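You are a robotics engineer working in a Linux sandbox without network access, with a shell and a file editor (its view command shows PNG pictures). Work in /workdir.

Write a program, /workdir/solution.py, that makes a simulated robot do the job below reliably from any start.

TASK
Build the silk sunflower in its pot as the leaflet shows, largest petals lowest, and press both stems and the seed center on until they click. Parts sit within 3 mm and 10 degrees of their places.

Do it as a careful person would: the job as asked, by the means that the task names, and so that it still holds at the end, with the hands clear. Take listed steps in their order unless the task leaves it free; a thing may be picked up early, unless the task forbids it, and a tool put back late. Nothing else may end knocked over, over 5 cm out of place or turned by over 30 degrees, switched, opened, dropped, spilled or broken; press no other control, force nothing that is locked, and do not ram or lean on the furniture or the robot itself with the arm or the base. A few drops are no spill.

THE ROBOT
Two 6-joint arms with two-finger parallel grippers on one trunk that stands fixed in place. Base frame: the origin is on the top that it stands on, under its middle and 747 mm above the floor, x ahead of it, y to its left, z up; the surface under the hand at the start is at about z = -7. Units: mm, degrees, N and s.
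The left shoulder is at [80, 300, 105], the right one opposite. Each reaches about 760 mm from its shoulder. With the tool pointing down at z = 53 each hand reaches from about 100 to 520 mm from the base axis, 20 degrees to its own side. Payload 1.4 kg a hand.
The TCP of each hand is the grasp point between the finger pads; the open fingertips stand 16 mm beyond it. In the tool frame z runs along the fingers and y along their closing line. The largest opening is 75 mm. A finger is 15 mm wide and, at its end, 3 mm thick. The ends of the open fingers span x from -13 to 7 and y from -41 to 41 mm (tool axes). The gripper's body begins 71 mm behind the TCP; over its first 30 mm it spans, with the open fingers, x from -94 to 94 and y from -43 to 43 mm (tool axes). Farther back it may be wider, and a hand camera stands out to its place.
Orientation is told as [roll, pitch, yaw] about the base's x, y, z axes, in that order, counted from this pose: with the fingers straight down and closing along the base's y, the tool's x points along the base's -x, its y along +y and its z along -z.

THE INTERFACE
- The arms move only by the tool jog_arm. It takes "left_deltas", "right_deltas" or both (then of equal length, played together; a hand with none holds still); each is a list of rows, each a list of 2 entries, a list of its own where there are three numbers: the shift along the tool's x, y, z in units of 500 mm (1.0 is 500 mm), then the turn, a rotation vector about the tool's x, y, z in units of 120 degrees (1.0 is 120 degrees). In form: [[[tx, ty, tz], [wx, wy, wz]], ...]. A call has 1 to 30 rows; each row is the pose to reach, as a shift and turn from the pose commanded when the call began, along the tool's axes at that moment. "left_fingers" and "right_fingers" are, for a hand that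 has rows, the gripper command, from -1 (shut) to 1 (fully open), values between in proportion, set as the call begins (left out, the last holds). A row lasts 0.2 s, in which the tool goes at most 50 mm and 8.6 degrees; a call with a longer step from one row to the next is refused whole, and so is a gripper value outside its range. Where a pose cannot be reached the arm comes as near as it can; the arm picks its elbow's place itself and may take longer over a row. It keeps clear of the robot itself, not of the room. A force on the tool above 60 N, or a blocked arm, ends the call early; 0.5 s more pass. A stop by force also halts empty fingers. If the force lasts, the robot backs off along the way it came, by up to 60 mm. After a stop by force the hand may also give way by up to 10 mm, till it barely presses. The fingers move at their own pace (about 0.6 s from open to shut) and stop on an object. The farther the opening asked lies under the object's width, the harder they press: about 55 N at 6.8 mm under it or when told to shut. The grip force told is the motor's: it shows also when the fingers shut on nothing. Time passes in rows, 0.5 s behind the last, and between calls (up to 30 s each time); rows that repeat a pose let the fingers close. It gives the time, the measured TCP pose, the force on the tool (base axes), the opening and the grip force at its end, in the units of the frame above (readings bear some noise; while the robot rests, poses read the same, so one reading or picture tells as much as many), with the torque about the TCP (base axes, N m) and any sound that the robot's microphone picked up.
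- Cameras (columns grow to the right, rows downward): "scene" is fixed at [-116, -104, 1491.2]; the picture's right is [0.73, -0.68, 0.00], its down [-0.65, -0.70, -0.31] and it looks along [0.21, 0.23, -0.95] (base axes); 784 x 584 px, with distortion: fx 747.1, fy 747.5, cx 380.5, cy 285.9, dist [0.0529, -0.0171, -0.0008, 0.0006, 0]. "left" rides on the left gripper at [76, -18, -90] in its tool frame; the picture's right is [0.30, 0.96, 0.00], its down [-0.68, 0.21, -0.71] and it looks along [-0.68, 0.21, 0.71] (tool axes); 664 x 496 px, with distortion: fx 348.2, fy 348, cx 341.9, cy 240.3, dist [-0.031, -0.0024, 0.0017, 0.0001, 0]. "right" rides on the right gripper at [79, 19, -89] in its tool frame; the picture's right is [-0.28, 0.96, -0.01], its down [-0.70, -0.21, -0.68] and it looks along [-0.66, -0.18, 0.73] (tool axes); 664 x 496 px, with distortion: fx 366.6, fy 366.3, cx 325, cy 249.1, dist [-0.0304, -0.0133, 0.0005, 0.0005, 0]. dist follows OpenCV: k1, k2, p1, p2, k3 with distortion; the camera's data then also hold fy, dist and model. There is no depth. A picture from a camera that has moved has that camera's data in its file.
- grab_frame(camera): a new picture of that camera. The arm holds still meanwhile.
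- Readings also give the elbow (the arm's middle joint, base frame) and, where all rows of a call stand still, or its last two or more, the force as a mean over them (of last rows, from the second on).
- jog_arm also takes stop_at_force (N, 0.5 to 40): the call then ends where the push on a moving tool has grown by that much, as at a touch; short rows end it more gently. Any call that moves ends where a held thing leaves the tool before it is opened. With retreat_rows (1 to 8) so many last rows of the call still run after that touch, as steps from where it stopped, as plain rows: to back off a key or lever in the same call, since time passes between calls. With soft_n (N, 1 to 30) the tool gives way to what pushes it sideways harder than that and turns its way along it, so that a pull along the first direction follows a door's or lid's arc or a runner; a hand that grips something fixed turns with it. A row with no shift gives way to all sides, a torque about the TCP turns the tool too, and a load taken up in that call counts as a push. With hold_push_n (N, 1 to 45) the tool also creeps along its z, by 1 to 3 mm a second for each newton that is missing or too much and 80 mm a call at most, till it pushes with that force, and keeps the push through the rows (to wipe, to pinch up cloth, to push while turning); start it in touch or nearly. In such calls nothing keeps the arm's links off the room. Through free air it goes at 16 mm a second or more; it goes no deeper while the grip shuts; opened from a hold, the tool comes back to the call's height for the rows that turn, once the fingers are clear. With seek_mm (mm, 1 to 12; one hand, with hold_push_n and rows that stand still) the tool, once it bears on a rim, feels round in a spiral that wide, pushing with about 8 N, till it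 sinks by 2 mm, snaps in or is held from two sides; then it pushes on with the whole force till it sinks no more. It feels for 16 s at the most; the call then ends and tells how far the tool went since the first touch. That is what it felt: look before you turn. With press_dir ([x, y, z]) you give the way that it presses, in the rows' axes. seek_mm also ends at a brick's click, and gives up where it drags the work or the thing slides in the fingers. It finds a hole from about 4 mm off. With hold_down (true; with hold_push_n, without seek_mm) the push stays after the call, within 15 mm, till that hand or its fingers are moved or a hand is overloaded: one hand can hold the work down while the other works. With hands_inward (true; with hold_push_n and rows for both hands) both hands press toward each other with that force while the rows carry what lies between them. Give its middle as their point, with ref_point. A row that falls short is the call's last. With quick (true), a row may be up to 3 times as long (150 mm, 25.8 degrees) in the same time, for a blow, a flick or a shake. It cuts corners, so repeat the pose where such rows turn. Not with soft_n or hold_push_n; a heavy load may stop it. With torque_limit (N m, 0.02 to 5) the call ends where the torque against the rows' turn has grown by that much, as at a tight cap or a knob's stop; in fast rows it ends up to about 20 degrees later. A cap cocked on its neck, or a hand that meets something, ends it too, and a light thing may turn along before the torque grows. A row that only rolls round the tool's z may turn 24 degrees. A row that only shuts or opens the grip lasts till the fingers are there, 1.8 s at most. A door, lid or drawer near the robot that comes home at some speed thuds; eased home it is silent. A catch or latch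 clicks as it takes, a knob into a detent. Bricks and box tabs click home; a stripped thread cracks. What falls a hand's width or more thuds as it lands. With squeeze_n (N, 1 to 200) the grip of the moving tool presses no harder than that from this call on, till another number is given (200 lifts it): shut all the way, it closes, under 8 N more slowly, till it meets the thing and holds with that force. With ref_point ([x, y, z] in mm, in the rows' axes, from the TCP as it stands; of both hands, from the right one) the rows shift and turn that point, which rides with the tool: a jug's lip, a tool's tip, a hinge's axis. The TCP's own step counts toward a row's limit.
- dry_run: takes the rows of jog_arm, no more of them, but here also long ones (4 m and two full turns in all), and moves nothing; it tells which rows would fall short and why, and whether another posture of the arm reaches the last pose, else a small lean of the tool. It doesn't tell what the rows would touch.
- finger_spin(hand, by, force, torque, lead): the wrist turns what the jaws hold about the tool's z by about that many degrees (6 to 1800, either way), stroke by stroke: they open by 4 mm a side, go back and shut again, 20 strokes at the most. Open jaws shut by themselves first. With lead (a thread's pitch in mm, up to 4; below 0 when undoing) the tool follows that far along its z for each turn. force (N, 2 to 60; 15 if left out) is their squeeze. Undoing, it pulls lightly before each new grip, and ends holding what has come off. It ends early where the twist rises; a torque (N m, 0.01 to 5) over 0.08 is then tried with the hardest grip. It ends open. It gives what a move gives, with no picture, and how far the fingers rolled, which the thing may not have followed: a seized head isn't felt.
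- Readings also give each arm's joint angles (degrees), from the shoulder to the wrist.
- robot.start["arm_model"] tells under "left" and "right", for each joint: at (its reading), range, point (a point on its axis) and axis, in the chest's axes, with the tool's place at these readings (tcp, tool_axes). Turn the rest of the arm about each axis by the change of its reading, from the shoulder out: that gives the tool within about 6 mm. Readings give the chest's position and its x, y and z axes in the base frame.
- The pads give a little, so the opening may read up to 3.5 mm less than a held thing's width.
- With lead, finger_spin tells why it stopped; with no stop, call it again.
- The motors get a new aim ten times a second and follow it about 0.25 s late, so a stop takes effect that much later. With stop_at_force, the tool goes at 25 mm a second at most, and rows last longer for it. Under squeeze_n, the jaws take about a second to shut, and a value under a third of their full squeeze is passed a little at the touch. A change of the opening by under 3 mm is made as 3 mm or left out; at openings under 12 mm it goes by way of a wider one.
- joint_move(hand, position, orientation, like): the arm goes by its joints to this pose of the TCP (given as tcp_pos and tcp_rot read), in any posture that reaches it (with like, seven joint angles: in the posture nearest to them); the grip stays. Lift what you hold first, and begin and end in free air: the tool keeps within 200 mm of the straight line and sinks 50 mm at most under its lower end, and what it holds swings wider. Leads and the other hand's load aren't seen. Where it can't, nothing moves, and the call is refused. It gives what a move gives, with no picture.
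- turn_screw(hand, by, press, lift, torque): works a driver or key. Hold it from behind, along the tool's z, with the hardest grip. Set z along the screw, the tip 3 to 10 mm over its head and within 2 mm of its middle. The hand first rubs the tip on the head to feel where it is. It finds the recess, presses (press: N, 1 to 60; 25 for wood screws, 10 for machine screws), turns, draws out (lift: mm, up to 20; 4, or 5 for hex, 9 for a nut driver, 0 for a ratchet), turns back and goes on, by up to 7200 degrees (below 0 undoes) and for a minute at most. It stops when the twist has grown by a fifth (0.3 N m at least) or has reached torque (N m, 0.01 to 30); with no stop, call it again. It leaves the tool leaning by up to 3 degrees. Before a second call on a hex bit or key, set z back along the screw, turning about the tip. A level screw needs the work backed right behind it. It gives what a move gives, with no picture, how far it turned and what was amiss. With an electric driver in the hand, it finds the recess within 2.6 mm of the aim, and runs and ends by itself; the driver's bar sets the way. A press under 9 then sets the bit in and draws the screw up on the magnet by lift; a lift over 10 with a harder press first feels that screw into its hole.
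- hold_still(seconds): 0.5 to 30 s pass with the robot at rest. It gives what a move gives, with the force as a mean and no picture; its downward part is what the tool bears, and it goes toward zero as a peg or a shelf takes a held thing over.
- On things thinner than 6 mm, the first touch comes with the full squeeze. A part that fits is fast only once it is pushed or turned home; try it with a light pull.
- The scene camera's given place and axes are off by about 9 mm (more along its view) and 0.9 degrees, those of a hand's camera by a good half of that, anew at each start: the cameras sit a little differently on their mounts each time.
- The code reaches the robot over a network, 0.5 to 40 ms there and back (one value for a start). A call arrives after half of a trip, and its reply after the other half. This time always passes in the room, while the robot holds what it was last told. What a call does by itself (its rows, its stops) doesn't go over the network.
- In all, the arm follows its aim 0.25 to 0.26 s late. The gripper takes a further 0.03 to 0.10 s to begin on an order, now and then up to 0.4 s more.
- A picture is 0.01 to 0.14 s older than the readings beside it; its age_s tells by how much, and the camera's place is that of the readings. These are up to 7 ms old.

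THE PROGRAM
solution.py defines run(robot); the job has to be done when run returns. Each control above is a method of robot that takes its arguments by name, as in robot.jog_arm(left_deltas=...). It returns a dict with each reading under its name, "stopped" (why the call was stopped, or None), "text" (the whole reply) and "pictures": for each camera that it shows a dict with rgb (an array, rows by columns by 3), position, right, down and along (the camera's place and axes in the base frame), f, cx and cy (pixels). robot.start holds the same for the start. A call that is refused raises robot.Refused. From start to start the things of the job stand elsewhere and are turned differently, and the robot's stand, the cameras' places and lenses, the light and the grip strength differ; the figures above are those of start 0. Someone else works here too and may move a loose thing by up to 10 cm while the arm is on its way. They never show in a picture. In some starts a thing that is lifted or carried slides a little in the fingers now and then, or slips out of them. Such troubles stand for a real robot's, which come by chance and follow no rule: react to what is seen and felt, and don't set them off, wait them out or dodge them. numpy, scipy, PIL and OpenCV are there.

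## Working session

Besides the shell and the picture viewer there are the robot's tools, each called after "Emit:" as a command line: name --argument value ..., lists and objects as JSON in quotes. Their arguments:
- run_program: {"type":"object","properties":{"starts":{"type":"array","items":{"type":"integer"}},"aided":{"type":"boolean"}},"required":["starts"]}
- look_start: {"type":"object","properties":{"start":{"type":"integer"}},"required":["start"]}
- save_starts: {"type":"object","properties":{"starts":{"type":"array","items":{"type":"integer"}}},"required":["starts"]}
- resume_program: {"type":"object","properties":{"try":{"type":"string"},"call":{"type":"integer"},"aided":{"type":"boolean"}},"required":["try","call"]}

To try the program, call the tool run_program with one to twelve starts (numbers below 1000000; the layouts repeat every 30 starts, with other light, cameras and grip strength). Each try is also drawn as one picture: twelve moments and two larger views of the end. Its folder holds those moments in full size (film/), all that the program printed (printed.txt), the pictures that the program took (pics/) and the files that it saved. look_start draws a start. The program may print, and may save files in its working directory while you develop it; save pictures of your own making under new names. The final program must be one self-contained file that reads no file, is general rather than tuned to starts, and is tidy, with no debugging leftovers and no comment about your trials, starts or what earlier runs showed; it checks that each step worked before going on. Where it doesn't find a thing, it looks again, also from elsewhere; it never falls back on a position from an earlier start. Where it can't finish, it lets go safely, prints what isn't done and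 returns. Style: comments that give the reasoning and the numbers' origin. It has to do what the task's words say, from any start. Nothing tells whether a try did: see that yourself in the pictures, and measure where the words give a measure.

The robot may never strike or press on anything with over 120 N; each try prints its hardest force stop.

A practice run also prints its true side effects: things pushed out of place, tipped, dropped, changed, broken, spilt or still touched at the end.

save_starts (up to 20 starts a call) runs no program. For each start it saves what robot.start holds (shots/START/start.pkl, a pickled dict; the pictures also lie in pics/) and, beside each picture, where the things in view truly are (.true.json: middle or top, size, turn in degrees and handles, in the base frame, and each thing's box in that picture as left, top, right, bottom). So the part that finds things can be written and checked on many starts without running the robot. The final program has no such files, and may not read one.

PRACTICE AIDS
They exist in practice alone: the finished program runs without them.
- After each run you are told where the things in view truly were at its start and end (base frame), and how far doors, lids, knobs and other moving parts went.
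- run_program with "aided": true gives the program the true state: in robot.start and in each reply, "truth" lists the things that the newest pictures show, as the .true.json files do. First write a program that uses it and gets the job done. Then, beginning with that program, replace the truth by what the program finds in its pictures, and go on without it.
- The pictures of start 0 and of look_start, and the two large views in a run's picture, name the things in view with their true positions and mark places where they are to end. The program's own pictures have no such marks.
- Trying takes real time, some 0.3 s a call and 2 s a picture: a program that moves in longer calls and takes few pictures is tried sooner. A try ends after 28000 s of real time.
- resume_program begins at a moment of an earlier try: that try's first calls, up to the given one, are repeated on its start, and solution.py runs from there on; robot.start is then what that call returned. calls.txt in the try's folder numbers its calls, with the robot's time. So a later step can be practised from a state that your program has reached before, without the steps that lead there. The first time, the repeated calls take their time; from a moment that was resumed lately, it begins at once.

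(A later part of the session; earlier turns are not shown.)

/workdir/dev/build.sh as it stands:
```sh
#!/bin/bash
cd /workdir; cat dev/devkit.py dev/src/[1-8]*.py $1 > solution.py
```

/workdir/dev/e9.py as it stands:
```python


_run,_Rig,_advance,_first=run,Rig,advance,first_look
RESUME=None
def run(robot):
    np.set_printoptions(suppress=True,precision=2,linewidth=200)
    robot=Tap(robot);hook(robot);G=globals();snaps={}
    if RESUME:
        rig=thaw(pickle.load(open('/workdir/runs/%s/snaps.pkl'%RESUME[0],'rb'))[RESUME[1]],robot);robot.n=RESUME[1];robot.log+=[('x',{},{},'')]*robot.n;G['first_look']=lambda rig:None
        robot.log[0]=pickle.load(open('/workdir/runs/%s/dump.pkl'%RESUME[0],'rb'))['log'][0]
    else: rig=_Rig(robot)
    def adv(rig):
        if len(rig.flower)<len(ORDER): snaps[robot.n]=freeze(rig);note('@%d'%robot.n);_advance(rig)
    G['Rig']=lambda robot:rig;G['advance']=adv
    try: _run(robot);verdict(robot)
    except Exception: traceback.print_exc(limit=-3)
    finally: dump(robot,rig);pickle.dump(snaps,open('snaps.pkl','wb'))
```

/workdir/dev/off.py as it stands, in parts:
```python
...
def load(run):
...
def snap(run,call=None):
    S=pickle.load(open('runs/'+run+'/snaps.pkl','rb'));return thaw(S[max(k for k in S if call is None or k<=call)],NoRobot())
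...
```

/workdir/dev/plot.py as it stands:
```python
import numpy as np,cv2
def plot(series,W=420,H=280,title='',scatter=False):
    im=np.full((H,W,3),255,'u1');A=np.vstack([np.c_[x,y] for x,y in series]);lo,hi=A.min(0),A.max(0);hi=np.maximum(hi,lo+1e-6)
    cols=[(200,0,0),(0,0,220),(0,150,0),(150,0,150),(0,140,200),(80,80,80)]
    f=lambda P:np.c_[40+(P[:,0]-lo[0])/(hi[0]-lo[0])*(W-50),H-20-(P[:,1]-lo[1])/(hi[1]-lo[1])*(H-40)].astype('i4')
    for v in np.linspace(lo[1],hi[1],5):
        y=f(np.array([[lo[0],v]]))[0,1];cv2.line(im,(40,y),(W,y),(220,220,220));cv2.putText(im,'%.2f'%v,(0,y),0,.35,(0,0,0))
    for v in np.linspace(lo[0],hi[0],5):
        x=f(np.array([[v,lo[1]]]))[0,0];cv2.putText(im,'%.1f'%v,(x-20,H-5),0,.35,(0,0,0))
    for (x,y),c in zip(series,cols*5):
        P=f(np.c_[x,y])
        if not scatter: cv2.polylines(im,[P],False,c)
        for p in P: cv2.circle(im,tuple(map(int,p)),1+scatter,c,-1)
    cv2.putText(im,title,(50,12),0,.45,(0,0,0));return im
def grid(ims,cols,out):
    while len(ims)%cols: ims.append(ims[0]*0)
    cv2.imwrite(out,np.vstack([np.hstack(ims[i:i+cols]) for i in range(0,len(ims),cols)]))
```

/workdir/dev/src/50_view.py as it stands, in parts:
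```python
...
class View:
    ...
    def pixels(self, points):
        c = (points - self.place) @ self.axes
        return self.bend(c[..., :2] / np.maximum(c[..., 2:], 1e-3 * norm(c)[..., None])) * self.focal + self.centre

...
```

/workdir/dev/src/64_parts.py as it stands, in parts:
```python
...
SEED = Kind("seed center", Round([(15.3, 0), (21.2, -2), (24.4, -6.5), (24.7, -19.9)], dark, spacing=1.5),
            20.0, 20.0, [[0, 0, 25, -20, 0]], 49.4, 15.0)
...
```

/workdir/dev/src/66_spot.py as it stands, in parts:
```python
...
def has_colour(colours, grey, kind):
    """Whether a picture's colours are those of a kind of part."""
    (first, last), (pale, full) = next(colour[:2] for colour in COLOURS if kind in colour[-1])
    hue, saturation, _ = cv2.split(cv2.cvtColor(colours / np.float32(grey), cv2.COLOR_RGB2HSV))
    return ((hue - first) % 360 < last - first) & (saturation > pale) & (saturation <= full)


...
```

View /workdir/viz/a.jpg

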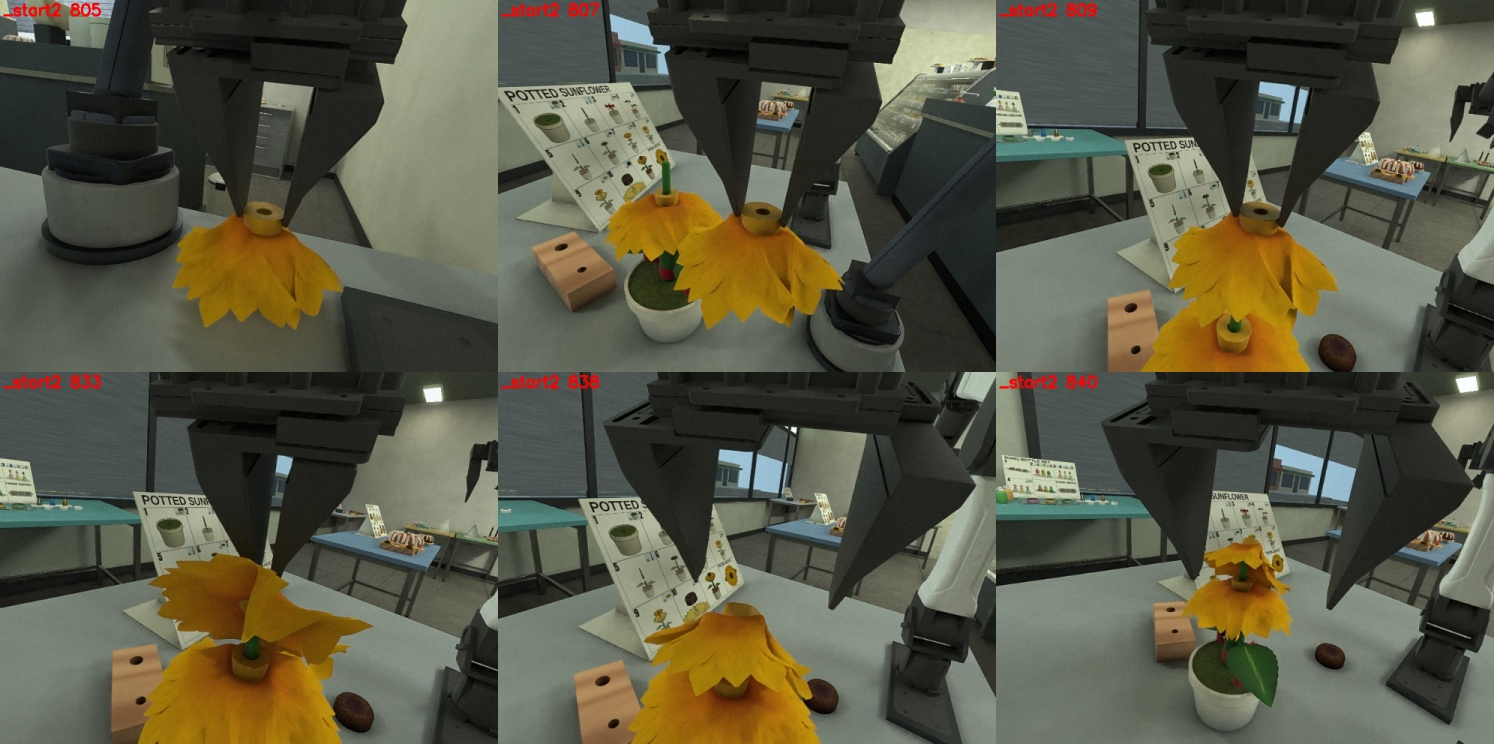

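```bash
cd /workdir && dev/build.sh dev/e9.py && python3 -c "import solution" && rm -rf runs/02[0-7]_*/pics runs/02[0-7]_*/film; du -sh runs
```

```text
5.3G	runs
```

Emit:
run_program --starts '[14,24,22,23,29,33,36,50,56,40,41,39]' --aided true

```text
start 14: the program ran to its end; ended at 1101 s after 845 calls; force stops 0; side effects: none; picture: runs/031_start14/film.png
truly, at the start (base frame, mm): weighted cream planter middle [264.0, 260.0, 29.0], turned -133.0 degrees; red bow collar middle [219.0, -198.0, 2.0], turned -118.0 degrees; silk leaf middle [169.0, -16.0, 2.0], turned 73.0 degrees; silk leaf middle [377.0, 19.0, 2.0], turned 14.0 degrees; green calyx middle [571.0, 564.0, -1.0], turned 137.0 degrees; large petal ring middle [367.0, 440.0, 0.0], turned -98.0 degrees; middle petal ring middle [111.0, 465.0, 1.0], turned 98.0 degrees; small petal ring middle [306.0, 816.0, 0.0], turned 19.0 degrees; long lower stem middle [365.0, 128.0, 49.0], turned -169.0 degrees; thick upper stem middle [433.0, 132.0, 46.0], turned -166.0 degrees; brown seed center middle [220.0, 112.0, 5.0], turned -156.0 degrees; stem block middle [399.0, 130.0, 12.0], turned -86.0 degrees; leaflet middle [592.0, 75.0, 126.0], turned -95.0 degrees
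truly, at the end (base frame, mm): weighted cream planter middle [277.0, 259.0, 29.0], turned -133.0 degrees; red bow collar middle [262.0, 251.0, 76.0], turned -60.0 degrees; silk leaf middle [257.0, 294.0, 106.0], turned 119.0 degrees; silk leaf middle [302.0, 227.0, 92.0], turned -51.0 degrees; large petal ring middle [277.0, 259.0, 153.0], turned -132.0 degrees; middle petal ring middle [277.0, 259.0, 166.0], turned 97.0 degrees; small petal ring middle [278.0, 259.0, 186.0], turned -62.0 degrees; brown seed center middle [277.0, 259.0, 204.0], turned -148.0 degrees
The sunflower is built; all three clicks were heard.
TRUE BOW 46/17/0 LEA 75/40/3/179 LEA 62/41/0/9 LAR 122/0/0 MID 134/0/1 SMA 154/1/0 UPP 130/0/0 SEE 172/0/0 cpu 93

start 24: the program ran to its end; ended at 1143 s after 929 calls; force stops 0; side effects: none; picture: runs/031_start24/film.png
truly, at the start (base frame, mm): weighted cream planter middle [263.0, -206.0, 26.0], turned 26.0 degrees; red bow collar middle [187.0, -576.0, 0.0], turned -45.0 degrees; silk leaf middle [283.0, -429.0, 0.0], turned -25.0 degrees; silk leaf middle [434.0, -478.0, 0.0], turned -98.0 degrees; green calyx middle [492.0, -87.0, -4.0], turned 72.0 degrees; large petal ring middle [325.0, 8.0, -3.0], turned -100.0 degrees; middle petal ring middle [573.0, 84.0, -2.0], turned -95.0 degrees; small petal ring middle [64.0, -132.0, -3.0], turned 38.0 degrees; long lower stem middle [306.0, -308.0, 47.0], turned 26.0 degrees; thick upper stem middle [375.0, -308.0, 45.0], turned 127.0 degrees; brown seed center middle [366.0, -658.0, 2.0], turned -9.0 degrees; stem block middle [340.0, -308.0, 10.0], turned -90.0 degrees
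truly, at the end (base frame, mm): weighted cream planter middle [278.0, -198.0, 26.0], turned 26.0 degrees; silk leaf middle [319.0, -207.0, 91.0], turned -12.0 degrees; silk leaf middle [239.0, -183.0, 104.0], turned 160.0 degrees; green calyx middle [279.0, -198.0, 154.0], turned 55.0 degrees; large petal ring middle [277.0, -198.0, 152.0], turned -134.0 degrees; middle petal ring middle [278.0, -198.0, 167.0], turned -104.0 degrees; small petal ring middle [278.0, -198.0, 187.0], turned 10.0 degrees; brown seed center middle [278.0, -198.0, 205.0], turned 61.0 degrees
Setting the small petal ring down elsewhere, for a better grip.
The middle petal ring has slid in the fingers.
The small petal ring has slid in the fingers.
The sunflower is built; all three clicks were heard.
TRUE LEA 62/42/0/-12 LEA 75/42/4/160 CAL 123/1/0 LAR 121/1/0 MID 136/0/0 SMA 155/0/0 SEE 172/0/0 cpu 92

start 22: the program ran to its end; ended at 1176 s after 955 calls; force stops 0; side effects: none; picture: runs/031_start22/film.png
truly, at the start (base frame, mm): weighted cream planter middle [319.0, 160.0, 31.0], turned 37.0 degrees; red bow collar middle [376.0, -322.0, 5.0], turned 68.0 degrees; silk leaf middle [253.0, -202.0, 5.0], turned 144.0 degrees; silk leaf middle [375.0, -141.0, 5.0], turned 90.0 degrees; green calyx middle [458.0, 331.0, 1.0], turned -70.0 degrees; large petal ring middle [299.0, 302.0, 2.0], turned -52.0 degrees; middle petal ring middle [169.0, 510.0, 3.0], turned 166.0 degrees; small petal ring middle [292.0, 699.0, 2.0], turned -64.0 degrees; long lower stem middle [322.0, 11.0, 52.0], turned -130.0 degrees; thick upper stem middle [389.0, 27.0, 49.0], turned 165.0 degrees; brown seed center middle [142.0, -33.0, 7.0], turned -126.0 degrees; leaflet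 middle [590.0, -81.0, 120.0], turned -106.0 degrees; stem block middle [356.0, 19.0, 14.0], turned -76.0 degrees
truly, at the end (base frame, mm): weighted cream planter middle [334.0, 163.0, 31.0], turned 38.0 degrees; silk leaf middle [319.0, 125.0, 95.0], turned -111.0 degrees; silk leaf middle [356.0, 198.0, 109.0], turned 58.0 degrees; large petal ring middle [334.0, 164.0, 156.0], turned -101.0 degrees; middle petal ring middle [334.0, 162.0, 171.0], turned 62.0 degrees; small petal ring middle [334.0, 164.0, 191.0], turned -148.0 degrees; brown seed center middle [334.0, 163.0, 209.0], turned -81.0 degrees
The calyx has slid in the fingers.
The sunflower is built; all three clicks were heard.
TRUE BOW 47/17/0 LEA 62/41/0/11 LEA 75/41/4/-180 CAL 122/0/0 LAR 120/1/0 MID 135/1/1 SMA 154/1/0 LOW 53/0/0 SEE 171/0/0 cpu 96

start 23: the program ran to its end; ended at 1103 s after 860 calls; force stops 0; side effects: none; picture: runs/031_start23/film.png
truly, at the start (base frame, mm): weighted cream planter middle [302.0, 201.0, 28.0], turned 151.0 degrees; red bow collar middle [392.0, -179.0, 2.0], turned -123.0 degrees; silk leaf middle [284.0, -156.0, 2.0], turned 60.0 degrees; silk leaf middle [263.0, -53.0, 2.0], turned 153.0 degrees; green calyx middle [620.0, 427.0, -1.0], turned 42.0 degrees; large petal ring middle [236.0, 415.0, 0.0], turned -57.0 degrees; middle petal ring middle [27.0, 507.0, 1.0], turned 138.0 degrees; small petal ring middle [355.0, 691.0, 0.0], turned -170.0 degrees; long lower stem middle [185.0, 89.0, 47.0], turned -76.0 degrees; thick upper stem middle [249.0, 103.0, 45.0], turned -127.0 degrees; brown seed center middle [403.0, 68.0, 5.0], turned 63.0 degrees; stem block middle [217.0, 96.0, 12.0], turned -77.0 degrees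; leaflet middle [590.0, 30.0, 136.0], turned -93.0 degrees
truly, at the end (base frame, mm): weighted cream planter middle [303.0, 202.0, 28.0], turned 151.0 degrees; silk leaf middle [307.0, 241.0, 102.0], turned 83.0 degrees; silk leaf middle [302.0, 163.0, 89.0], turned -91.0 degrees; large petal ring middle [303.0, 202.0, 147.0], turned -135.0 degrees; middle petal ring middle [303.0, 201.0, 161.0], turned 55.0 degrees; small petal ring middle [303.0, 202.0, 181.0], turned 127.0 degrees; brown seed center middle [303.0, 202.0, 198.0], turned 55.0 degrees
The sunflower is built; all three clicks were heard.
TRUE BOW 46/16/0 LEA 75/39/4/-177 LEA 62/39/0/9 CAL 123/0/0 LAR 120/0/0 MID 134/1/1 SMA 155/0/2 LOW 53/0/0 SEE 172/0/2 cpu 87

start 29: the program ran to its end; ended at 1278 s after 867 calls; force stops 0; side effects: none; picture: runs/031_start29/film.png
truly, at the start (base frame, mm): weighted cream planter middle [334.0, 105.0, 26.0], turned 7.0 degrees; red bow collar middle [395.0, -128.0, 0.0], turned 79.0 degrees; silk leaf middle [155.0, 6.0, 0.0], turned -118.0 degrees; silk leaf middle [174.0, -228.0, 0.0], turned -66.0 degrees; green calyx middle [582.0, 227.0, -4.0], turned 61.0 degrees; large petal ring middle [406.0, 319.0, -2.0], turned -103.0 degrees; middle petal ring middle [133.0, 467.0, -1.0], turned 97.0 degrees; small petal ring middle [403.0, 576.0, -3.0], turned 21.0 degrees; long lower stem middle [328.0, -5.0, 47.0], turned 116.0 degrees; thick upper stem middle [394.0, 10.0, 44.0], turned 167.0 degrees; brown seed center middle [251.0, -183.0, 3.0], turned -121.0 degrees; leaflet middle [576.0, -134.0, 121.0], turned -92.0 degrees; stem block middle [361.0, 2.0, 10.0], turned -77.0 degrees
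truly, at the end (base frame, mm): weighted cream planter middle [347.0, 105.0, 26.0], turned 8.0 degrees; red bow collar middle [341.0, 90.0, 74.0], turned -21.0 degrees; silk leaf middle [308.0, 117.0, 104.0], turned 163.0 degrees; silk leaf middle [387.0, 98.0, 90.0], turned -10.0 degrees; green calyx middle [346.0, 15.0, 31.0], turned 81.0 degrees; large petal ring middle [406.0, 319.0, -2.0], turned -103.0 degrees; middle petal ring middle [133.0, 467.0, -1.0], turned 97.0 degrees; small petal ring middle [403.0, 576.0, -3.0], turned 21.0 degrees; long lower stem middle [347.0, 105.0, 80.0], turned 135.0 degrees; thick upper stem middle [347.0, 105.0, 161.0], turned 147.0 degrees; brown seed center middle [251.0, -183.0, 3.0], turned -121.0 degrees
The leaf has slid in the fingers.
Trouble: the calyx did not slide onto its peg 657
The calyx has slid in the fingers.
Trouble: the calyx did not slide onto its peg 755
   [760] ['stopped in row 30 (left hand): the held thing left the tool; the commanded pose is now the measured one']
Trouble: the left arm fell short (stopped in row 30 (left hand): the held thing left the tool; the commanded pose is now the measured one) 760
The calyx has slipped out of the fingers.
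Trouble: no place to look from 865
Trouble: no place to look from 865
Giving up: the calyx cannot be put on.
Not done: the calyx is not on; the large petal ring is not on; the middle petal ring is not on; the small petal ring is not on; the seed center is not on.
TRUE BOW 47/16/0 LEA 76/41/3/-176 LEA 63/41/0/11 CAL 5/90/1 LAR -27/222/0 MID -26/421/0 SMA -28/474/0 LOW 53/0/0 UPP 132/0/0 SEE -23/304/0 cpu 180

start 33: the program ran to its end; ended at 1930 s after 1652 calls; force stops 0; side effects: none; picture: runs/031_start33/film.png
truly, at the start (base frame, mm): weighted cream planter middle [201.0, -193.0, 26.0], turned -14.0 degrees; red bow collar middle [415.0, -194.0, 1.0], turned 114.0 degrees; silk leaf middle [401.0, -2.0, 1.0], turned -120.0 degrees; silk leaf middle [171.0, -494.0, 1.0], turned 30.0 degrees; green calyx middle [266.0, -63.0, -3.0], turned -80.0 degrees; large petal ring middle [288.0, 146.0, -2.0], turned -63.0 degrees; middle petal ring middle [473.0, 438.0, -1.0], turned 175.0 degrees; small petal ring middle [158.0, 452.0, -2.0], turned -148.0 degrees; long lower stem middle [382.0, -102.0, 46.0], turned 100.0 degrees; thick upper stem middle [447.0, -104.0, 43.0], turned 40.0 degrees; brown seed center middle [308.0, -209.0, 3.0], turned 56.0 degrees; stem block middle [415.0, -103.0, 10.0], turned -92.0 degrees; leaflet middle [616.0, -186.0, 129.0], turned -85.0 degrees
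truly, at the end (base frame, mm): weighted cream planter middle [204.0, -199.0, 26.0], turned -14.0 degrees; silk leaf middle [202.0, -238.0, 87.0], turned -94.0 degrees; silk leaf middle [215.0, -161.0, 100.0], turned 74.0 degrees; large petal ring middle [204.0, -198.0, 146.0], turned -171.0 degrees; middle petal ring middle [204.0, -198.0, 159.0], turned 85.0 degrees; small petal ring middle [204.0, -199.0, 179.0], turned 150.0 degrees; brown seed center middle [204.0, -199.0, 195.0], turned 163.0 degrees
Setting the seed center down elsewhere, for a better grip.
Trouble: the seed center is not where it was 205
Setting the seed center down elsewhere, for a better grip.
Trouble: the large petal ring did not slide onto its peg 811
The large petal ring has slid in the fingers.
Trouble: the large petal ring does not go on 955
Trouble: the large petal ring did not slide onto its peg 1295
Setting the small petal ring down elsewhere, for a better grip.
The sunflower is built; all three clicks were heard.
TRUE LEA 62/39/0/-94 LEA 76/40/4/74 LAR 122/1/0 MID 136/1/1 SMA 156/0/0 SEE 172/0/0 cpu 167

start 36: the program ran to its end; ended at 1634 s after 1306 calls; force stops 0; side effects: none; picture: runs/031_start36/film.png
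truly, at the start (base frame, mm): weighted cream planter middle [168.0, 143.0, 27.0], turned 92.0 degrees; red bow collar middle [289.0, -201.0, 0.0], turned -174.0 degrees; silk leaf middle [107.0, -138.0, 0.0], turned 144.0 degrees; silk leaf middle [240.0, -71.0, 0.0], turned 69.0 degrees; green calyx middle [460.0, 501.0, -4.0], turned 136.0 degrees; large petal ring middle [200.0, 326.0, -3.0], turned -82.0 degrees; middle petal ring middle [121.0, 596.0, -2.0], turned -93.0 degrees; small petal ring middle [-29.0, 161.0, -3.0], turned -105.0 degrees; long lower stem middle [184.0, 33.0, 47.0], turned -57.0 degrees; thick upper stem middle [251.0, 54.0, 45.0], turned -76.0 degrees; brown seed center middle [234.0, -295.0, 2.0], turned 156.0 degrees; leaflet middle [498.0, -18.0, 118.0], turned -98.0 degrees; stem block middle [218.0, 44.0, 10.0], turned -73.0 degrees
truly, at the end (base frame, mm): weighted cream planter middle [111.0, 148.0, 27.0], turned 123.0 degrees; red bow collar middle [105.0, 133.0, 76.0], turned -22.0 degrees; silk leaf middle [74.0, 167.0, 106.0], turned 153.0 degrees; silk leaf middle [149.0, 128.0, 91.0], turned -28.0 degrees; green calyx middle [460.0, 501.0, -4.0], turned 136.0 degrees; large petal ring middle [200.0, 326.0, -3.0], turned -82.0 degrees; middle petal ring middle [121.0, 596.0, -2.0], turned -93.0 degrees; small petal ring middle [-29.0, 161.0, -3.0], turned -105.0 degrees; long lower stem middle [111.0, 148.0, 82.0], turned -22.0 degrees; thick upper stem middle [111.0, 148.0, 164.0], turned -26.0 degrees; brown seed center middle [234.0, -295.0, 2.0], turned 156.0 degrees
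The leaf has slid in the fingers.
Trouble: the leaf does not go on 683
Trouble: the leaf does not go on 871
Trouble: the right arm has no grip on the leaf 1064
   [1242] ["right hand out of reach, approached as far as the arm can: row 1 (row 1: the arm can't take that pose from this posture; short by 0.0 mm and 3.0 degrees)"]
Trouble: the right arm fell short (out of reach) 1242
   [1245] ['stopped in row 5 (right hand): the held thing left the tool; the commanded pose is now the measured one']
Trouble: the right arm fell short (stopped in row 5 (right hand): the held thing left the tool; the commanded pose is now the measured one) 1245
The upper stem has slipped out of the fingers.
Trouble: the lower stem is not where it was 1249
Trouble: the lower stem is not where it was 1257
Giving up: the upper stem cannot be put on.
Not done: the upper stem is not on; the calyx is not on; the large petal ring is not on; the middle petal ring is not on; the small petal ring is not on; the seed center 
TRUE BOW 47/16/0 LEA 75/42/3/175 LEA 61/43/0/-6 CAL -30/496/0 LAR -29/199/0 MID -28/448/0 SMA -29/141/0 LOW 52/0/0 UPP 130/0/0 SEE -24/460/0 cpu 164

start 50: the program ran to its end; ended at 1912 s after 1587 calls; force stops 0; side effects: none; picture: runs/031_start50/film.png
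truly, at the start (base frame, mm): weighted cream planter middle [184.0, 193.0, 27.0], turned -13.0 degrees; red bow collar middle [363.0, -260.0, 1.0], turned -18.0 degrees; silk leaf middle [128.0, -36.0, 1.0], turned -76.0 degrees; silk leaf middle [356.0, -47.0, 1.0], turned 135.0 degrees; green calyx middle [649.0, 456.0, -3.0], turned 94.0 degrees; large petal ring middle [222.0, 338.0, -2.0], turned -102.0 degrees; middle petal ring middle [481.0, 517.0, -1.0], turned -163.0 degrees; small petal ring middle [445.0, 268.0, -2.0], turned 44.0 degrees; long lower stem middle [308.0, 141.0, 47.0], turned -84.0 degrees; thick upper stem middle [363.0, 102.0, 44.0], turned 46.0 degrees; brown seed center middle [155.0, 66.0, 3.0], turned -59.0 degrees; stem block middle [336.0, 122.0, 10.0], turned -126.0 degrees; leaflet middle [569.0, -63.0, 130.0], turned -81.0 degrees
truly, at the end (base frame, mm): weighted cream planter middle [188.0, 198.0, 27.0], turned -12.0 degrees; silk leaf middle [170.0, 161.0, 103.0], turned -117.0 degrees; silk leaf middle [178.0, 237.0, 90.0], turned 104.0 degrees; large petal ring middle [188.0, 198.0, 150.0], turned -84.0 degrees; middle petal ring middle [188.0, 198.0, 164.0], turned 142.0 degrees; small petal ring middle [188.0, 198.0, 183.0], turned 3.0 degrees; thick upper stem middle [188.0, 198.0, 160.0], turned 48.0 degrees; brown seed center middle [187.0, 202.0, 207.0], turned -61.0 degrees; stem block middle [335.0, 122.0, 10.0], turned -126.0 degrees
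The calyx has slid in the fingers.
The small petal ring has slid in the fingers.
   [877] ['stopped in row 5 (right hand): the arm was blocked; the commanded pose is now the measured one']
   [879] ["right hand out of reach, approached as far as the arm can: row 1 (row 1: the arm can't take that pose from this posture; short by 0.0 mm and 4.0 degrees)"]
Trouble: the right arm fell short (out of reach) 879
   [924] ['stopped in row 5 (right hand): the arm was blocked; the commanded pose is now the measured one']
   [926] ["right hand out of reach, approached as far as the arm can: row 1 (row 1: the arm can't take that pose from this posture; short by 0.0 mm and 4.0 degrees)"]
Trouble: the right arm fell short (out of reach) 926
Trouble: the seed center did not slide onto its peg 1157
Trouble: the seed center did not slide onto its peg 1299
Giving up: the seed center cannot be put on.
Not done: the seed center is not on.
TRUE BOW 46/17/0 LEA 75/41/4/159 LEA 62/40/0/20 LAR 121/0/0 MID 134/0/0 SMA 153/0/2 UPP 130/0/0 SEE 176/4/33 cpu 99

start 56: the program ran to its end; ended at 1262 s after 774 calls; force stops 0; side effects: sf calyx is still touched; picture: runs/031_start56/film.png
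truly, at the start (base frame, mm): weighted cream planter middle [118.0, -110.0, 29.0], turned 142.0 degrees; red bow collar middle [162.0, -391.0, 3.0], turned 172.0 degrees; silk leaf middle [257.0, -522.0, 3.0], turned 170.0 degrees; silk leaf middle [314.0, -281.0, 3.0], turned 106.0 degrees; green calyx middle [561.0, 19.0, 0.0], turned 47.0 degrees; large petal ring middle [343.0, 156.0, 1.0], turned -90.0 degrees; middle petal ring middle [522.0, 333.0, 2.0], turned -17.0 degrees; small petal ring middle [121.0, 20.0, 1.0], turned 6.0 degrees; long lower stem middle [236.0, -144.0, 49.0], turned 23.0 degrees; thick upper stem middle [302.0, -136.0, 46.0], turned 57.0 degrees; brown seed center middle [379.0, -406.0, 6.0], turned 23.0 degrees; leaflet middle [585.0, -279.0, 125.0], turned -77.0 degrees; stem block middle [269.0, -140.0, 13.0], turned -83.0 degrees
truly, at the end (base frame, mm): weighted cream planter middle [118.0, -111.0, 29.0], turned 141.0 degrees; red bow collar middle [102.0, -115.0, 76.0], turned -79.0 degrees; silk leaf middle [109.0, -73.0, 105.0], turned 103.0 degrees; silk leaf middle [133.0, -148.0, 91.0], turned -68.0 degrees; green calyx middle [97.0, -189.0, 52.0], turned -32.0 degrees; large petal ring middle [343.0, 156.0, 1.0], turned -90.0 degrees; middle petal ring middle [522.0, 333.0, 2.0], turned -17.0 degrees; small petal ring middle [121.0, 20.0, 1.0], turned 6.0 degrees; thick upper stem middle [118.0, -111.0, 160.0], turned 78.0 degrees; brown seed center middle [379.0, -406.0, 6.0], turned 23.0 degrees
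Trouble: the bow is not where it was 218
Setting the bow down elsewhere, for a better grip.
The bow has slid in the fingers.
The calyx has slid in the fingers.
   [641] ['stopped in row 5 (left hand): the held thing left the tool; the commanded pose is now the measured one']
Trouble: the left arm fell short (stopped in row 5 (left hand): the held thing left the tool; the commanded pose is now the measured one) 641
The calyx has slipped out of the fingers.
Giving up: not found: calyx.
Not done: the calyx is not on; the large petal ring is not on; the middle petal ring is not on; the small petal ring is not on; the seed center is not on.
TRUE BOW 47/16/0 LEA 76/39/3/-178 LEA 62/40/0/11 CAL 23/81/167 LAR -28/349/0 MID -27/600/0 SMA -28/131/0 UPP 131/0/0 SEE -23/394/0 cpu 181

start 40: the program ran to its end; ended at 1205 s after 898 calls; force stops 0; side effects: none; picture: runs/031_start40/film.png
truly, at the start (base frame, mm): weighted cream planter middle [316.0, 76.0, 27.0], turned 107.0 degrees; red bow collar middle [410.0, -302.0, 2.0], turned -4.0 degrees; silk leaf middle [269.0, -185.0, 2.0], turned -88.0 degrees; silk leaf middle [386.0, -163.0, 2.0], turned -93.0 degrees; green calyx middle [208.0, -63.0, -2.0], turned 79.0 degrees; large petal ring middle [241.0, 285.0, 0.0], turned -89.0 degrees; middle petal ring middle [473.0, 305.0, 0.0], turned 28.0 degrees; small petal ring middle [436.0, 166.0, -1.0], turned -11.0 degrees; long lower stem middle [325.0, -20.0, 46.0], turned 94.0 degrees; thick upper stem middle [390.0, -15.0, 44.0], turned 18.0 degrees; brown seed center middle [232.0, -349.0, 4.0], turned 71.0 degrees; leaflet middle [609.0, -130.0, 136.0], turned -89.0 degrees; stem block middle [358.0, -18.0, 11.0], turned -86.0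 degrees
truly, at the end (base frame, mm): weighted cream planter middle [333.0, 77.0, 27.0], turned 107.0 degrees; silk leaf middle [372.0, 77.0, 87.0], turned 0.0 degrees; large petal ring middle [333.0, 77.0, 145.0], turned -161.0 degrees; middle petal ring middle [334.0, 77.0, 159.0], turned -6.0 degrees; small petal ring middle [334.0, 77.0, 177.0], turned -40.0 degrees; thick upper stem middle [333.0, 77.0, 154.0], turned 1.0 degrees; brown seed center middle [333.0, 77.0, 194.0], turned 152.0 degrees
The bow has slid in the fingers.
The bow has slid in the fingers.
The sunflower is built; all three clicks were heard.
TRUE LEA 62/39/0/0 LAR 122/0/0 MID 136/1/1 SMA 155/1/0 UPP 131/0/0 SEE 172/0/0 cpu 126

start 41: the program ran to its end; ended at 615 s after 239 calls; force stops 0; side effects: none; picture: runs/031_start41/film.png
truly, at the start (base frame, mm): weighted cream planter middle [298.0, -79.0, 24.0], turned -81.0 degrees; red bow collar middle [231.0, -526.0, -1.0], turned -173.0 degrees; silk leaf middle [220.0, -367.0, -1.0], turned -132.0 degrees; green calyx middle [535.0, 148.0, -5.0], turned 86.0 degrees; large petal ring middle [334.0, 74.0, -3.0], turned -112.0 degrees; middle petal ring middle [373.0, 256.0, -3.0], turned 144.0 degrees; small petal ring middle [132.0, 92.0, -4.0], turned -104.0 degrees; long lower stem middle [325.0, -255.0, 43.0], turned -131.0 degrees; thick upper stem middle [380.0, -220.0, 41.0], turned -9.0 degrees; brown seed center middle [379.0, -475.0, 1.0], turned 108.0 degrees; stem block middle [352.0, -237.0, 8.0], turned -57.0 degrees; leaflet middle [555.0, -238.0, 120.0], turned -95.0 degrees
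truly, at the end (base frame, mm): weighted cream planter middle [298.0, -79.0, 24.0], turned -81.0 degrees; red bow collar middle [231.0, -526.0, -1.0], turned -173.0 degrees; silk leaf middle [220.0, -367.0, -1.0], turned -132.0 degrees; silk leaf middle [156.0, -105.0, -1.0], turned -91.0 degrees; green calyx middle [535.0, 148.0, -5.0], turned 86.0 degrees; large petal ring middle [334.0, 74.0, -3.0], turned -112.0 degrees; middle petal ring middle [373.0, 256.0, -3.0], turned 144.0 degrees; small petal ring middle [132.0, 92.0, -4.0], turned -104.0 degrees; long lower stem middle [325.0, -255.0, 43.0], turned -131.0 degrees; thick upper stem middle [380.0, -220.0, 41.0], turned -9.0 degrees; brown seed center middle [379.0, -475.0, 1.0], turned 108.0 degrees
Giving up: not found: seed center.
Not done: the lower stem is not on; the bow is not on; the leaf is not on; the leaf is not on; the upper stem is not on; the calyx is not on; the large petal ring is not 
TRUE BOW -26/452/0 LEA -26/298/0/41 LEA -26/144/0/82 CAL -30/328/0 LAR -28/157/0 MID -28/343/0 SMA -29/238/0 LOW 20/178/0 UPP 18/163/0 SEE -24/404/0 cpu 158

start 39: the program ran to its end; ended at 2562 s after 1871 calls; force stops 0; side effects: none; picture: runs/031_start39/film.png
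truly, at the start (base frame, mm): weighted cream planter middle [299.0, 207.0, 32.0], turned -121.0 degrees; red bow collar middle [395.0, -63.0, 6.0], turned -160.0 degrees; silk leaf middle [125.0, -22.0, 6.0], turned -169.0 degrees; silk leaf middle [308.0, -298.0, 6.0], turned 163.0 degrees; green calyx middle [528.0, 368.0, 2.0], turned -80.0 degrees; large petal ring middle [318.0, 416.0, 4.0], turned -106.0 degrees; middle petal ring middle [134.0, 502.0, 5.0], turned 49.0 degrees; small petal ring middle [608.0, 485.0, 3.0], turned -107.0 degrees; long lower stem middle [350.0, 47.0, 51.0], turned 179.0 degrees; thick upper stem middle [416.0, 41.0, 49.0], turned 95.0 degrees; brown seed center middle [155.0, 122.0, 8.0], turned 137.0 degrees; stem block middle [383.0, 44.0, 15.0], turned -94.0 degrees; leaflet middle [589.0, -70.0, 125.0], turned -107.0 degrees
truly, at the end (base frame, mm): weighted cream planter middle [299.0, 208.0, 32.0], turned -121.0 degrees; red bow collar middle [294.0, 222.0, 78.0], turned -160.0 degrees; silk leaf middle [338.0, 220.0, 107.0], turned 17.0 degrees; silk leaf middle [267.0, 186.0, 93.0], turned -147.0 degrees; large petal ring middle [299.0, 208.0, 152.0], turned -140.0 degrees; middle petal ring middle [299.0, 207.0, 167.0], turned -59.0 degrees; small petal ring middle [627.0, 496.0, 4.0], turned -105.0 degrees; thick upper stem middle [299.0, 208.0, 162.0], turned 116.0 degrees; brown seed center middle [155.0, 122.0, 8.0], turned 137.0 degrees
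Trouble: the leaf does not go on 608
Trouble: the leaf does not go on 871
Trouble: the calyx is not where it was 1199
Trouble: the small petal ring is not where it was 1434
Trouble: the small petal ring is not where it was 1445
Giving up: not found: .
Not done: the small petal ring is not on; the seed center is not on.
TRUE BOW 46/15/0 LEA 75/41/3/177 LEA 61/39/0/13 LAR 120/0/0 MID 135/1/0 SMA -28/436/1 UPP 130/0/0 SEE -24/168/0 cpu 274
```

```bash
cd /workdir && grep "spot v" runs/031_start41/notes.txt | grep -o "spot v[0-9]* .\|seed [^ ]*" | tr '\n' ' ' | sed 's/spot v[0-9]* . spot/spot/g' | cut -c1-1800; echo; grep -v "fit#" runs/031_start39/notes.txt | awk '/@1199|middle petal ring is on/{f=1} f' | cut -c1-200 | grep -v "^@" | sed -n '1,32p'
```

```text
spot v0 S seed (359,-509)0.73/1.0 seed (394,-241)0.70/0.6 seed (479,-191)0.67/0.6 spot v1 S seed (359,-509)0.75/1.0 seed (394,-239)0.70/0.6 seed (479,-189)0.66/0.6 spot v18 S seed (359,-509)0.74/1.0 seed (394,-241)0.72/0.6 seed (479,-189)0.67/0.6 spot v35 S seed (359,-509)0.75/1.0 seed (394,-241)0.71/0.6 seed (479,-191)0.67/0.6 spot v37 r spot v42 l spot v43 l seed (361,-484)0.74/1.0 spot v45 r spot v46 r seed (361,-481)0.65/0.8 spot v48 r seed (361,-479)0.72/1.0 spot v50 r spot v51 r seed (361,-479)0.68/1.0 spot v52 S seed (356,-511)0.83/1.0 seed (391,-244)0.75/0.5 seed (476,-194)0.68/0.6 spot v54 S seed (356,-511)0.75/1.0 seed (391,-244)0.75/0.5 seed (476,-194)0.67/0.6 spot v55 l seed (361,-479)0.67/0.4 spot v56 S seed (356,-511)0.84/1.0 seed (391,-241)0.76/0.5 seed (476,-194)0.68/0.6 spot v58 S seed (356,-511)0.75/1.0 seed (391,-244)0.74/0.5 seed (476,-194)0.68/0.6 spot v60 S seed (356,-511)0.76/1.0 seed (391,-241)0.76/0.5 seed (476,-194)0.68/0.6 spot v62 r spot v63 S seed (391,-241)0.76/0.5 seed (356,-511)0.75/1.0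 seed (476,-194)0.68/0.6 spot v64 r seed (361,-479)0.65/1.0 spot v66 S seed (356,-511)0.83/1.0 seed (391,-244)0.74/0.5 seed (476,-194)0.68/0.6 spot v68 S seed (356,-511)0.75/1.0 seed (391,-241)0.74/0.5 seed (476,-194)0.67/0.6 spot v69 l seed (304,-249)0.71/0.5 spot v70 r seed (484,-194)0.76/0.4 spot v72 r seed (361,-479)0.71/1.0 spot v73 S seed (391,-241)0.74/0.5 seed (356,-511)0.71/1.0 seed (471,-191)0.69/0.6 spot v75 r spot v76 S seed (356,-511)0.76/1.0 seed (391,-244)0.76/0.5 seed (476,-194)0.68/0.6 spot v77 l seed (484,-224)0.70/0.6 seed (364,-479)0.69/0.7 spot v79 S seed (391,-244)0.77/0.5 seed (356,-511)0.73/1.0 seed (476,-194)0.68/0.6 spot v81 r seed (361,-479)0.66/1.0 spot v82 S seed (391,-244)0.75/0.5 seed (356,-511)0.74/1.0 seed (476,-194)0.68/0.6

   spot v123 l calyx(549,359)1.02/1.0 large(339,409)1.01/1.0 small(626,479)1.00/1.0 middl(159,494)0.94/0.8
calyx left score 6.6 lean 30 yaw 10
   entered (0, 0) [ 0.1 -0.1 -4.8] 1240
   down [ 0.6  0.3 -0.8] [ 1.1 -1.7  1.9] clicks 0 1257
calyx: -0.5 mm high, 0 degrees askew, leans 2 1265
The calyx is on.
large petal ring left score 6.3 lean 40 yaw 20
   entered (0, 0) [ 0.4  0.  -4.5] 1308
   down [ 1.5 -0.8  1.4] [-1.7  0.6  7.1] clicks 0 1337
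large petal ring: 1.2 mm high, 0 degrees askew, leans 2 1345
The large petal ring is on.
middle petal ring left score 6.3 lean 35 yaw 90
   entered (0, 0) [-2.8 -0.2 -7.7] 1392
   down [ 2.6 -1.   4.5] [-1.2  0.4  7.5] clicks 0 1404
middle petal ring: 2.9 mm high, 0 degrees askew, leans 2 1412
The middle petal ring is on.
small petal ring left score 6.3 lean 40 yaw 20
Trouble: the small petal ring is not where it was 1434
   spot v154 l small(629,484)0.99/1.0
   spot v155 l small(629,484)0.99/1.0
small petal ring left score 6.3 lean 40 yaw 20
Trouble: the small petal ring is not where it was 1445
   spot v159 l small(626,481)1.00/1.0
   spot v160 l small(629,481)0.99/1.0
   spot v161 S seed (151,114)1.06/1.0
   spot v162 l seed (171,121)1.07/1.0 seed (356,36)0.61/0.4
   spot v163 l small(629,484)1.00/1.0
   spot v164 S seed (151,114)1.06/1.0 small(609,489)1.01/1.0
   spot v165 r 
   spot v166 l small(629,479)0.99/1.0
   spot v167 S seed (151,114)1.06/1.0
   spot v168 l small(629,481)0.99/1.0
```

```bash
cd /workdir && grep -B8 "small petal ring is not where it was" runs/031_start39/notes.txt | cut -c1-140 | grep "fit#"; grep -B4 "calyx is not where it was" runs/031_start39/notes.txt | cut -c1-140; cat > /tmp/c.py <<'E'
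exec(open('dev/off.py').read())
r='runs/031_start41'
rig,V,d=load(r);R=snap('031_start41');ims=[]
grey={a.name if a else None:g for a,g in R.grey.items()};print(grey)
for i in (1,43,48,51,64,72):
    v=V[i];c=v.pixels(np.array([363.,-479,2])if v.arm else np.array([359.,-509,2])).astype(int);g=grey[v.arm and v.arm.name]
    crop=lambda a:cv2.resize(cv2.getRectSubPix(a,(100,100),(float(c[0]),float(c[1]))),(250,250),interpolation=cv2.INTER_NEAREST)
    hsv=cv2.cvtColor(v.smooth/np.float32(g),cv2.COLOR_RGB2HSV);m=has_colour(v.smooth,g,SEED)
    ims.append(np.vstack([crop(np.ascontiguousarray(v.rgb[...,::-1])),crop(np.uint8(np.dstack([m]*3))*255)]))
    print(i,np.percentile(hsv[c[1]-8:c[1]+8,c[0]-8:c[0]+8].reshape(-1,3),[10,50,90],axis=0).round(2).tolist())
cv2.imwrite('viz/a.jpg',np.hstack(ims))
E
python3 /tmp/c.py | sed 's/\(\.[0-9][0-9]\)[0-9]*/\1/g'
```

```text
      fit#299 [1412] shares [0.34 0.27] moved [0.01 0.07 0.55] turn [1.2 1.5 0. ] scale 0.993
      fit#300 [1414] shares [0.94] moved [-9.72  0.94  7.79] turn [-0.2  0.5 -0. ] scale 0.993
      fit#301 [1416] shares [0.85 0.85] moved [ 0.95  0.03 -1.14] turn [-0.2  0.3 -0. ] scale 0.993
      fit#302 [1418] shares [0.81] moved [-1.58 -2.4  -0.93] turn [0.  0.1 0. ] scale 0.993
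      fit#303 [1441] shares [0.96] moved [-9.56 -0.47  7.94] turn [0.3 0.2 0. ] scale 0.993
      fit#304 [1443] shares [0.91 0.86] moved [ 0.61 -0.14 -0.18] turn [-0.1 -0.2 -0. ] scale 0.993
      fit#305 [1445] shares [0.7] moved [-2.02 -2.62 -1.07] turn [0.  0.1 0. ] scale 0.993
      fit#306 [1485] shares [0.91] moved [-9.66  1.01  9.19] turn [-0.   0.1  0. ] scale 0.993
      fit#307 [1487] shares [0.69 0.74] moved [ 4.05  3.13 -5.56] turn [ 0.7 -0.4  0. ] scale 0.993
      fit#308 [1489] shares [0.89] moved [-0.42 -3.28 -0.51] turn [0.  0.1 0. ] scale 0.993
      fit#309 [1585] shares [0.92] moved [-7.82  1.11  7.53] turn [0.7 0.  0. ] scale 0.993
      fit#310 [1587] shares [0.81 0.85] moved [ 1.2  0.1 -0.2] turn [ 0.5 -0.1 -0. ] scale 0.993
      fit#311 [1589] shares [0.88] moved [-1.24 -1.69 -0.76] turn [0. 0. 0.] scale 0.993
      fit#312 [1721] shares [0.94] moved [-4.24 -1.6   7.42] turn [-0.3  0.4  0. ] scale 0.993
      fit#313 [1723] shares [0.82 0.81] moved [-4.02 -1.47  3.47] turn [-0.6 -0.2 -0. ] scale 0.993
      fit#314 [1725] shares [0.26] moved [-0.42 -1.19 -0.21] turn [-0. -0. -0.] scale 0.993
      fit#252 [1182] shares [0.92] moved [ 2.61  2.03 -1.6 ] turn [-0.  -0.1 -0. ] scale 0.993
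      fit#253 [1184] shares [0.68 0.9 ] moved [-7.93 -0.56  7.96] turn [-0.2  0.1  0. ] scale 0.993
calyx left score 6.6 lean 30 yaw 10
      fit#254 [1186] shares [0.77] moved [-1.11 -1.04 -0.46] turn [-0.   0.1 -0. ] scale 0.993
Trouble: the calyx is not where it was 1199
{'left': array([100.41,  99.5 ,  98.5 ], dtype=float32), 'right': array([87.8 , 99.79, 87.11], dtype=float32), None: array([100.87, 112.67, 103.79], dtype=float32)}
1 [[6.48, 0.32, 0.32], [17.56, 0.5, 0.46], [21.64, 0.64, 0.58]]
43 [[8.75, 0.29, 0.14], [20.05, 0.61, 0.38], [353.69, 0.76, 0.56]]
48 [[341.23, 0.39, 0.37], [347.53, 0.43, 0.43], [354.13, 0.46, 0.49]]
51 [[339.84, 0.38, 0.41], [345.26, 0.4, 0.48], [350.18, 0.44, 0.58]]
64 [[340.67, 0.4, 0.39], [346.98, 0.44, 0.43], [355.03, 0.47, 0.49]]
72 [[339.98, 0.39, 0.4], [347.13, 0.41, 0.46], [352.89, 0.44, 0.52]]
```

View /workdir/viz/a.jpg

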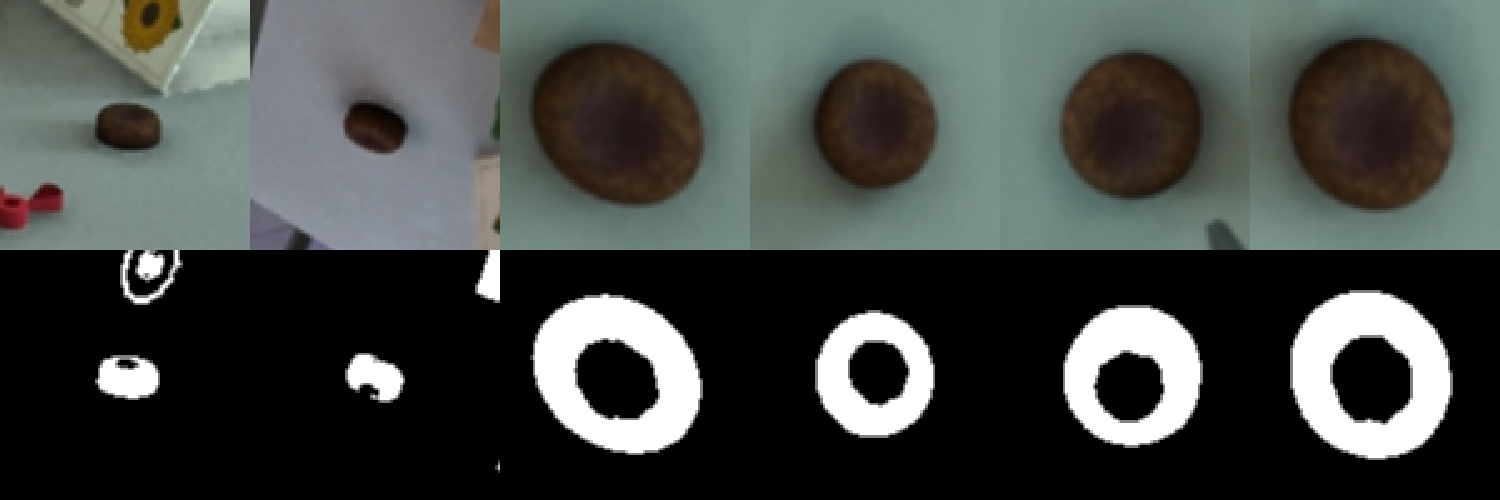

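Emit:
save_starts --starts '[41,42,43,44,45,46,47,48,49,50,51,52,53,54,55,56,57,58,59,60]'

```text
shots/41: start.pkl, pics/000_scene.true.json, pics/000_right.true.json, pics/000_left.true.json
shots/42: start.pkl, pics/000_scene.true.json, pics/000_right.true.json, pics/000_left.true.json
shots/43: start.pkl, pics/000_scene.true.json, pics/000_right.true.json, pics/000_left.true.json
shots/44: start.pkl, pics/000_scene.true.json, pics/000_right.true.json, pics/000_left.true.json
shots/45: start.pkl, pics/000_scene.true.json, pics/000_right.true.json, pics/000_left.true.json
shots/46: start.pkl, pics/000_scene.true.json, pics/000_right.true.json, pics/000_left.true.json
shots/47: start.pkl, pics/000_scene.true.json, pics/000_right.true.json, pics/000_left.true.json
shots/48: start.pkl, pics/000_scene.true.json, pics/000_right.true.json, pics/000_left.true.json
shots/49: start.pkl, pics/000_scene.true.json, pics/000_right.true.json, pics/000_left.true.json
shots/50: start.pkl, pics/000_scene.true.json, pics/000_right.true.json, pics/000_left.true.json
shots/51: start.pkl, pics/000_scene.true.json, pics/000_right.true.json, pics/000_left.true.json
shots/52: start.pkl, pics/000_scene.true.json, pics/000_right.true.json, pics/000_left.true.json
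shots/53: start.pkl, pics/000_scene.true.json, pics/000_right.true.json, pics/000_left.true.json
shots/54: start.pkl, pics/000_scene.true.json, pics/000_right.true.json, pics/000_left.true.json
shots/55: start.pkl, pics/000_scene.true.json, pics/000_right.true.json, pics/000_left.true.json
shots/56: start.pkl, pics/000_scene.true.json, pics/000_right.true.json, pics/000_left.true.json
shots/57: start.pkl, pics/000_scene.true.json, pics/000_right.true.json, pics/000_left.true.json
shots/58: start.pkl, pics/000_scene.true.json, pics/000_right.true.json, pics/000_left.true.json
shots/59: start.pkl, pics/000_scene.true.json, pics/000_right.true.json, pics/000_left.true.json
shots/60: start.pkl, pics/000_scene.true.json, pics/000_right.true.json, pics/000_left.true.json
```

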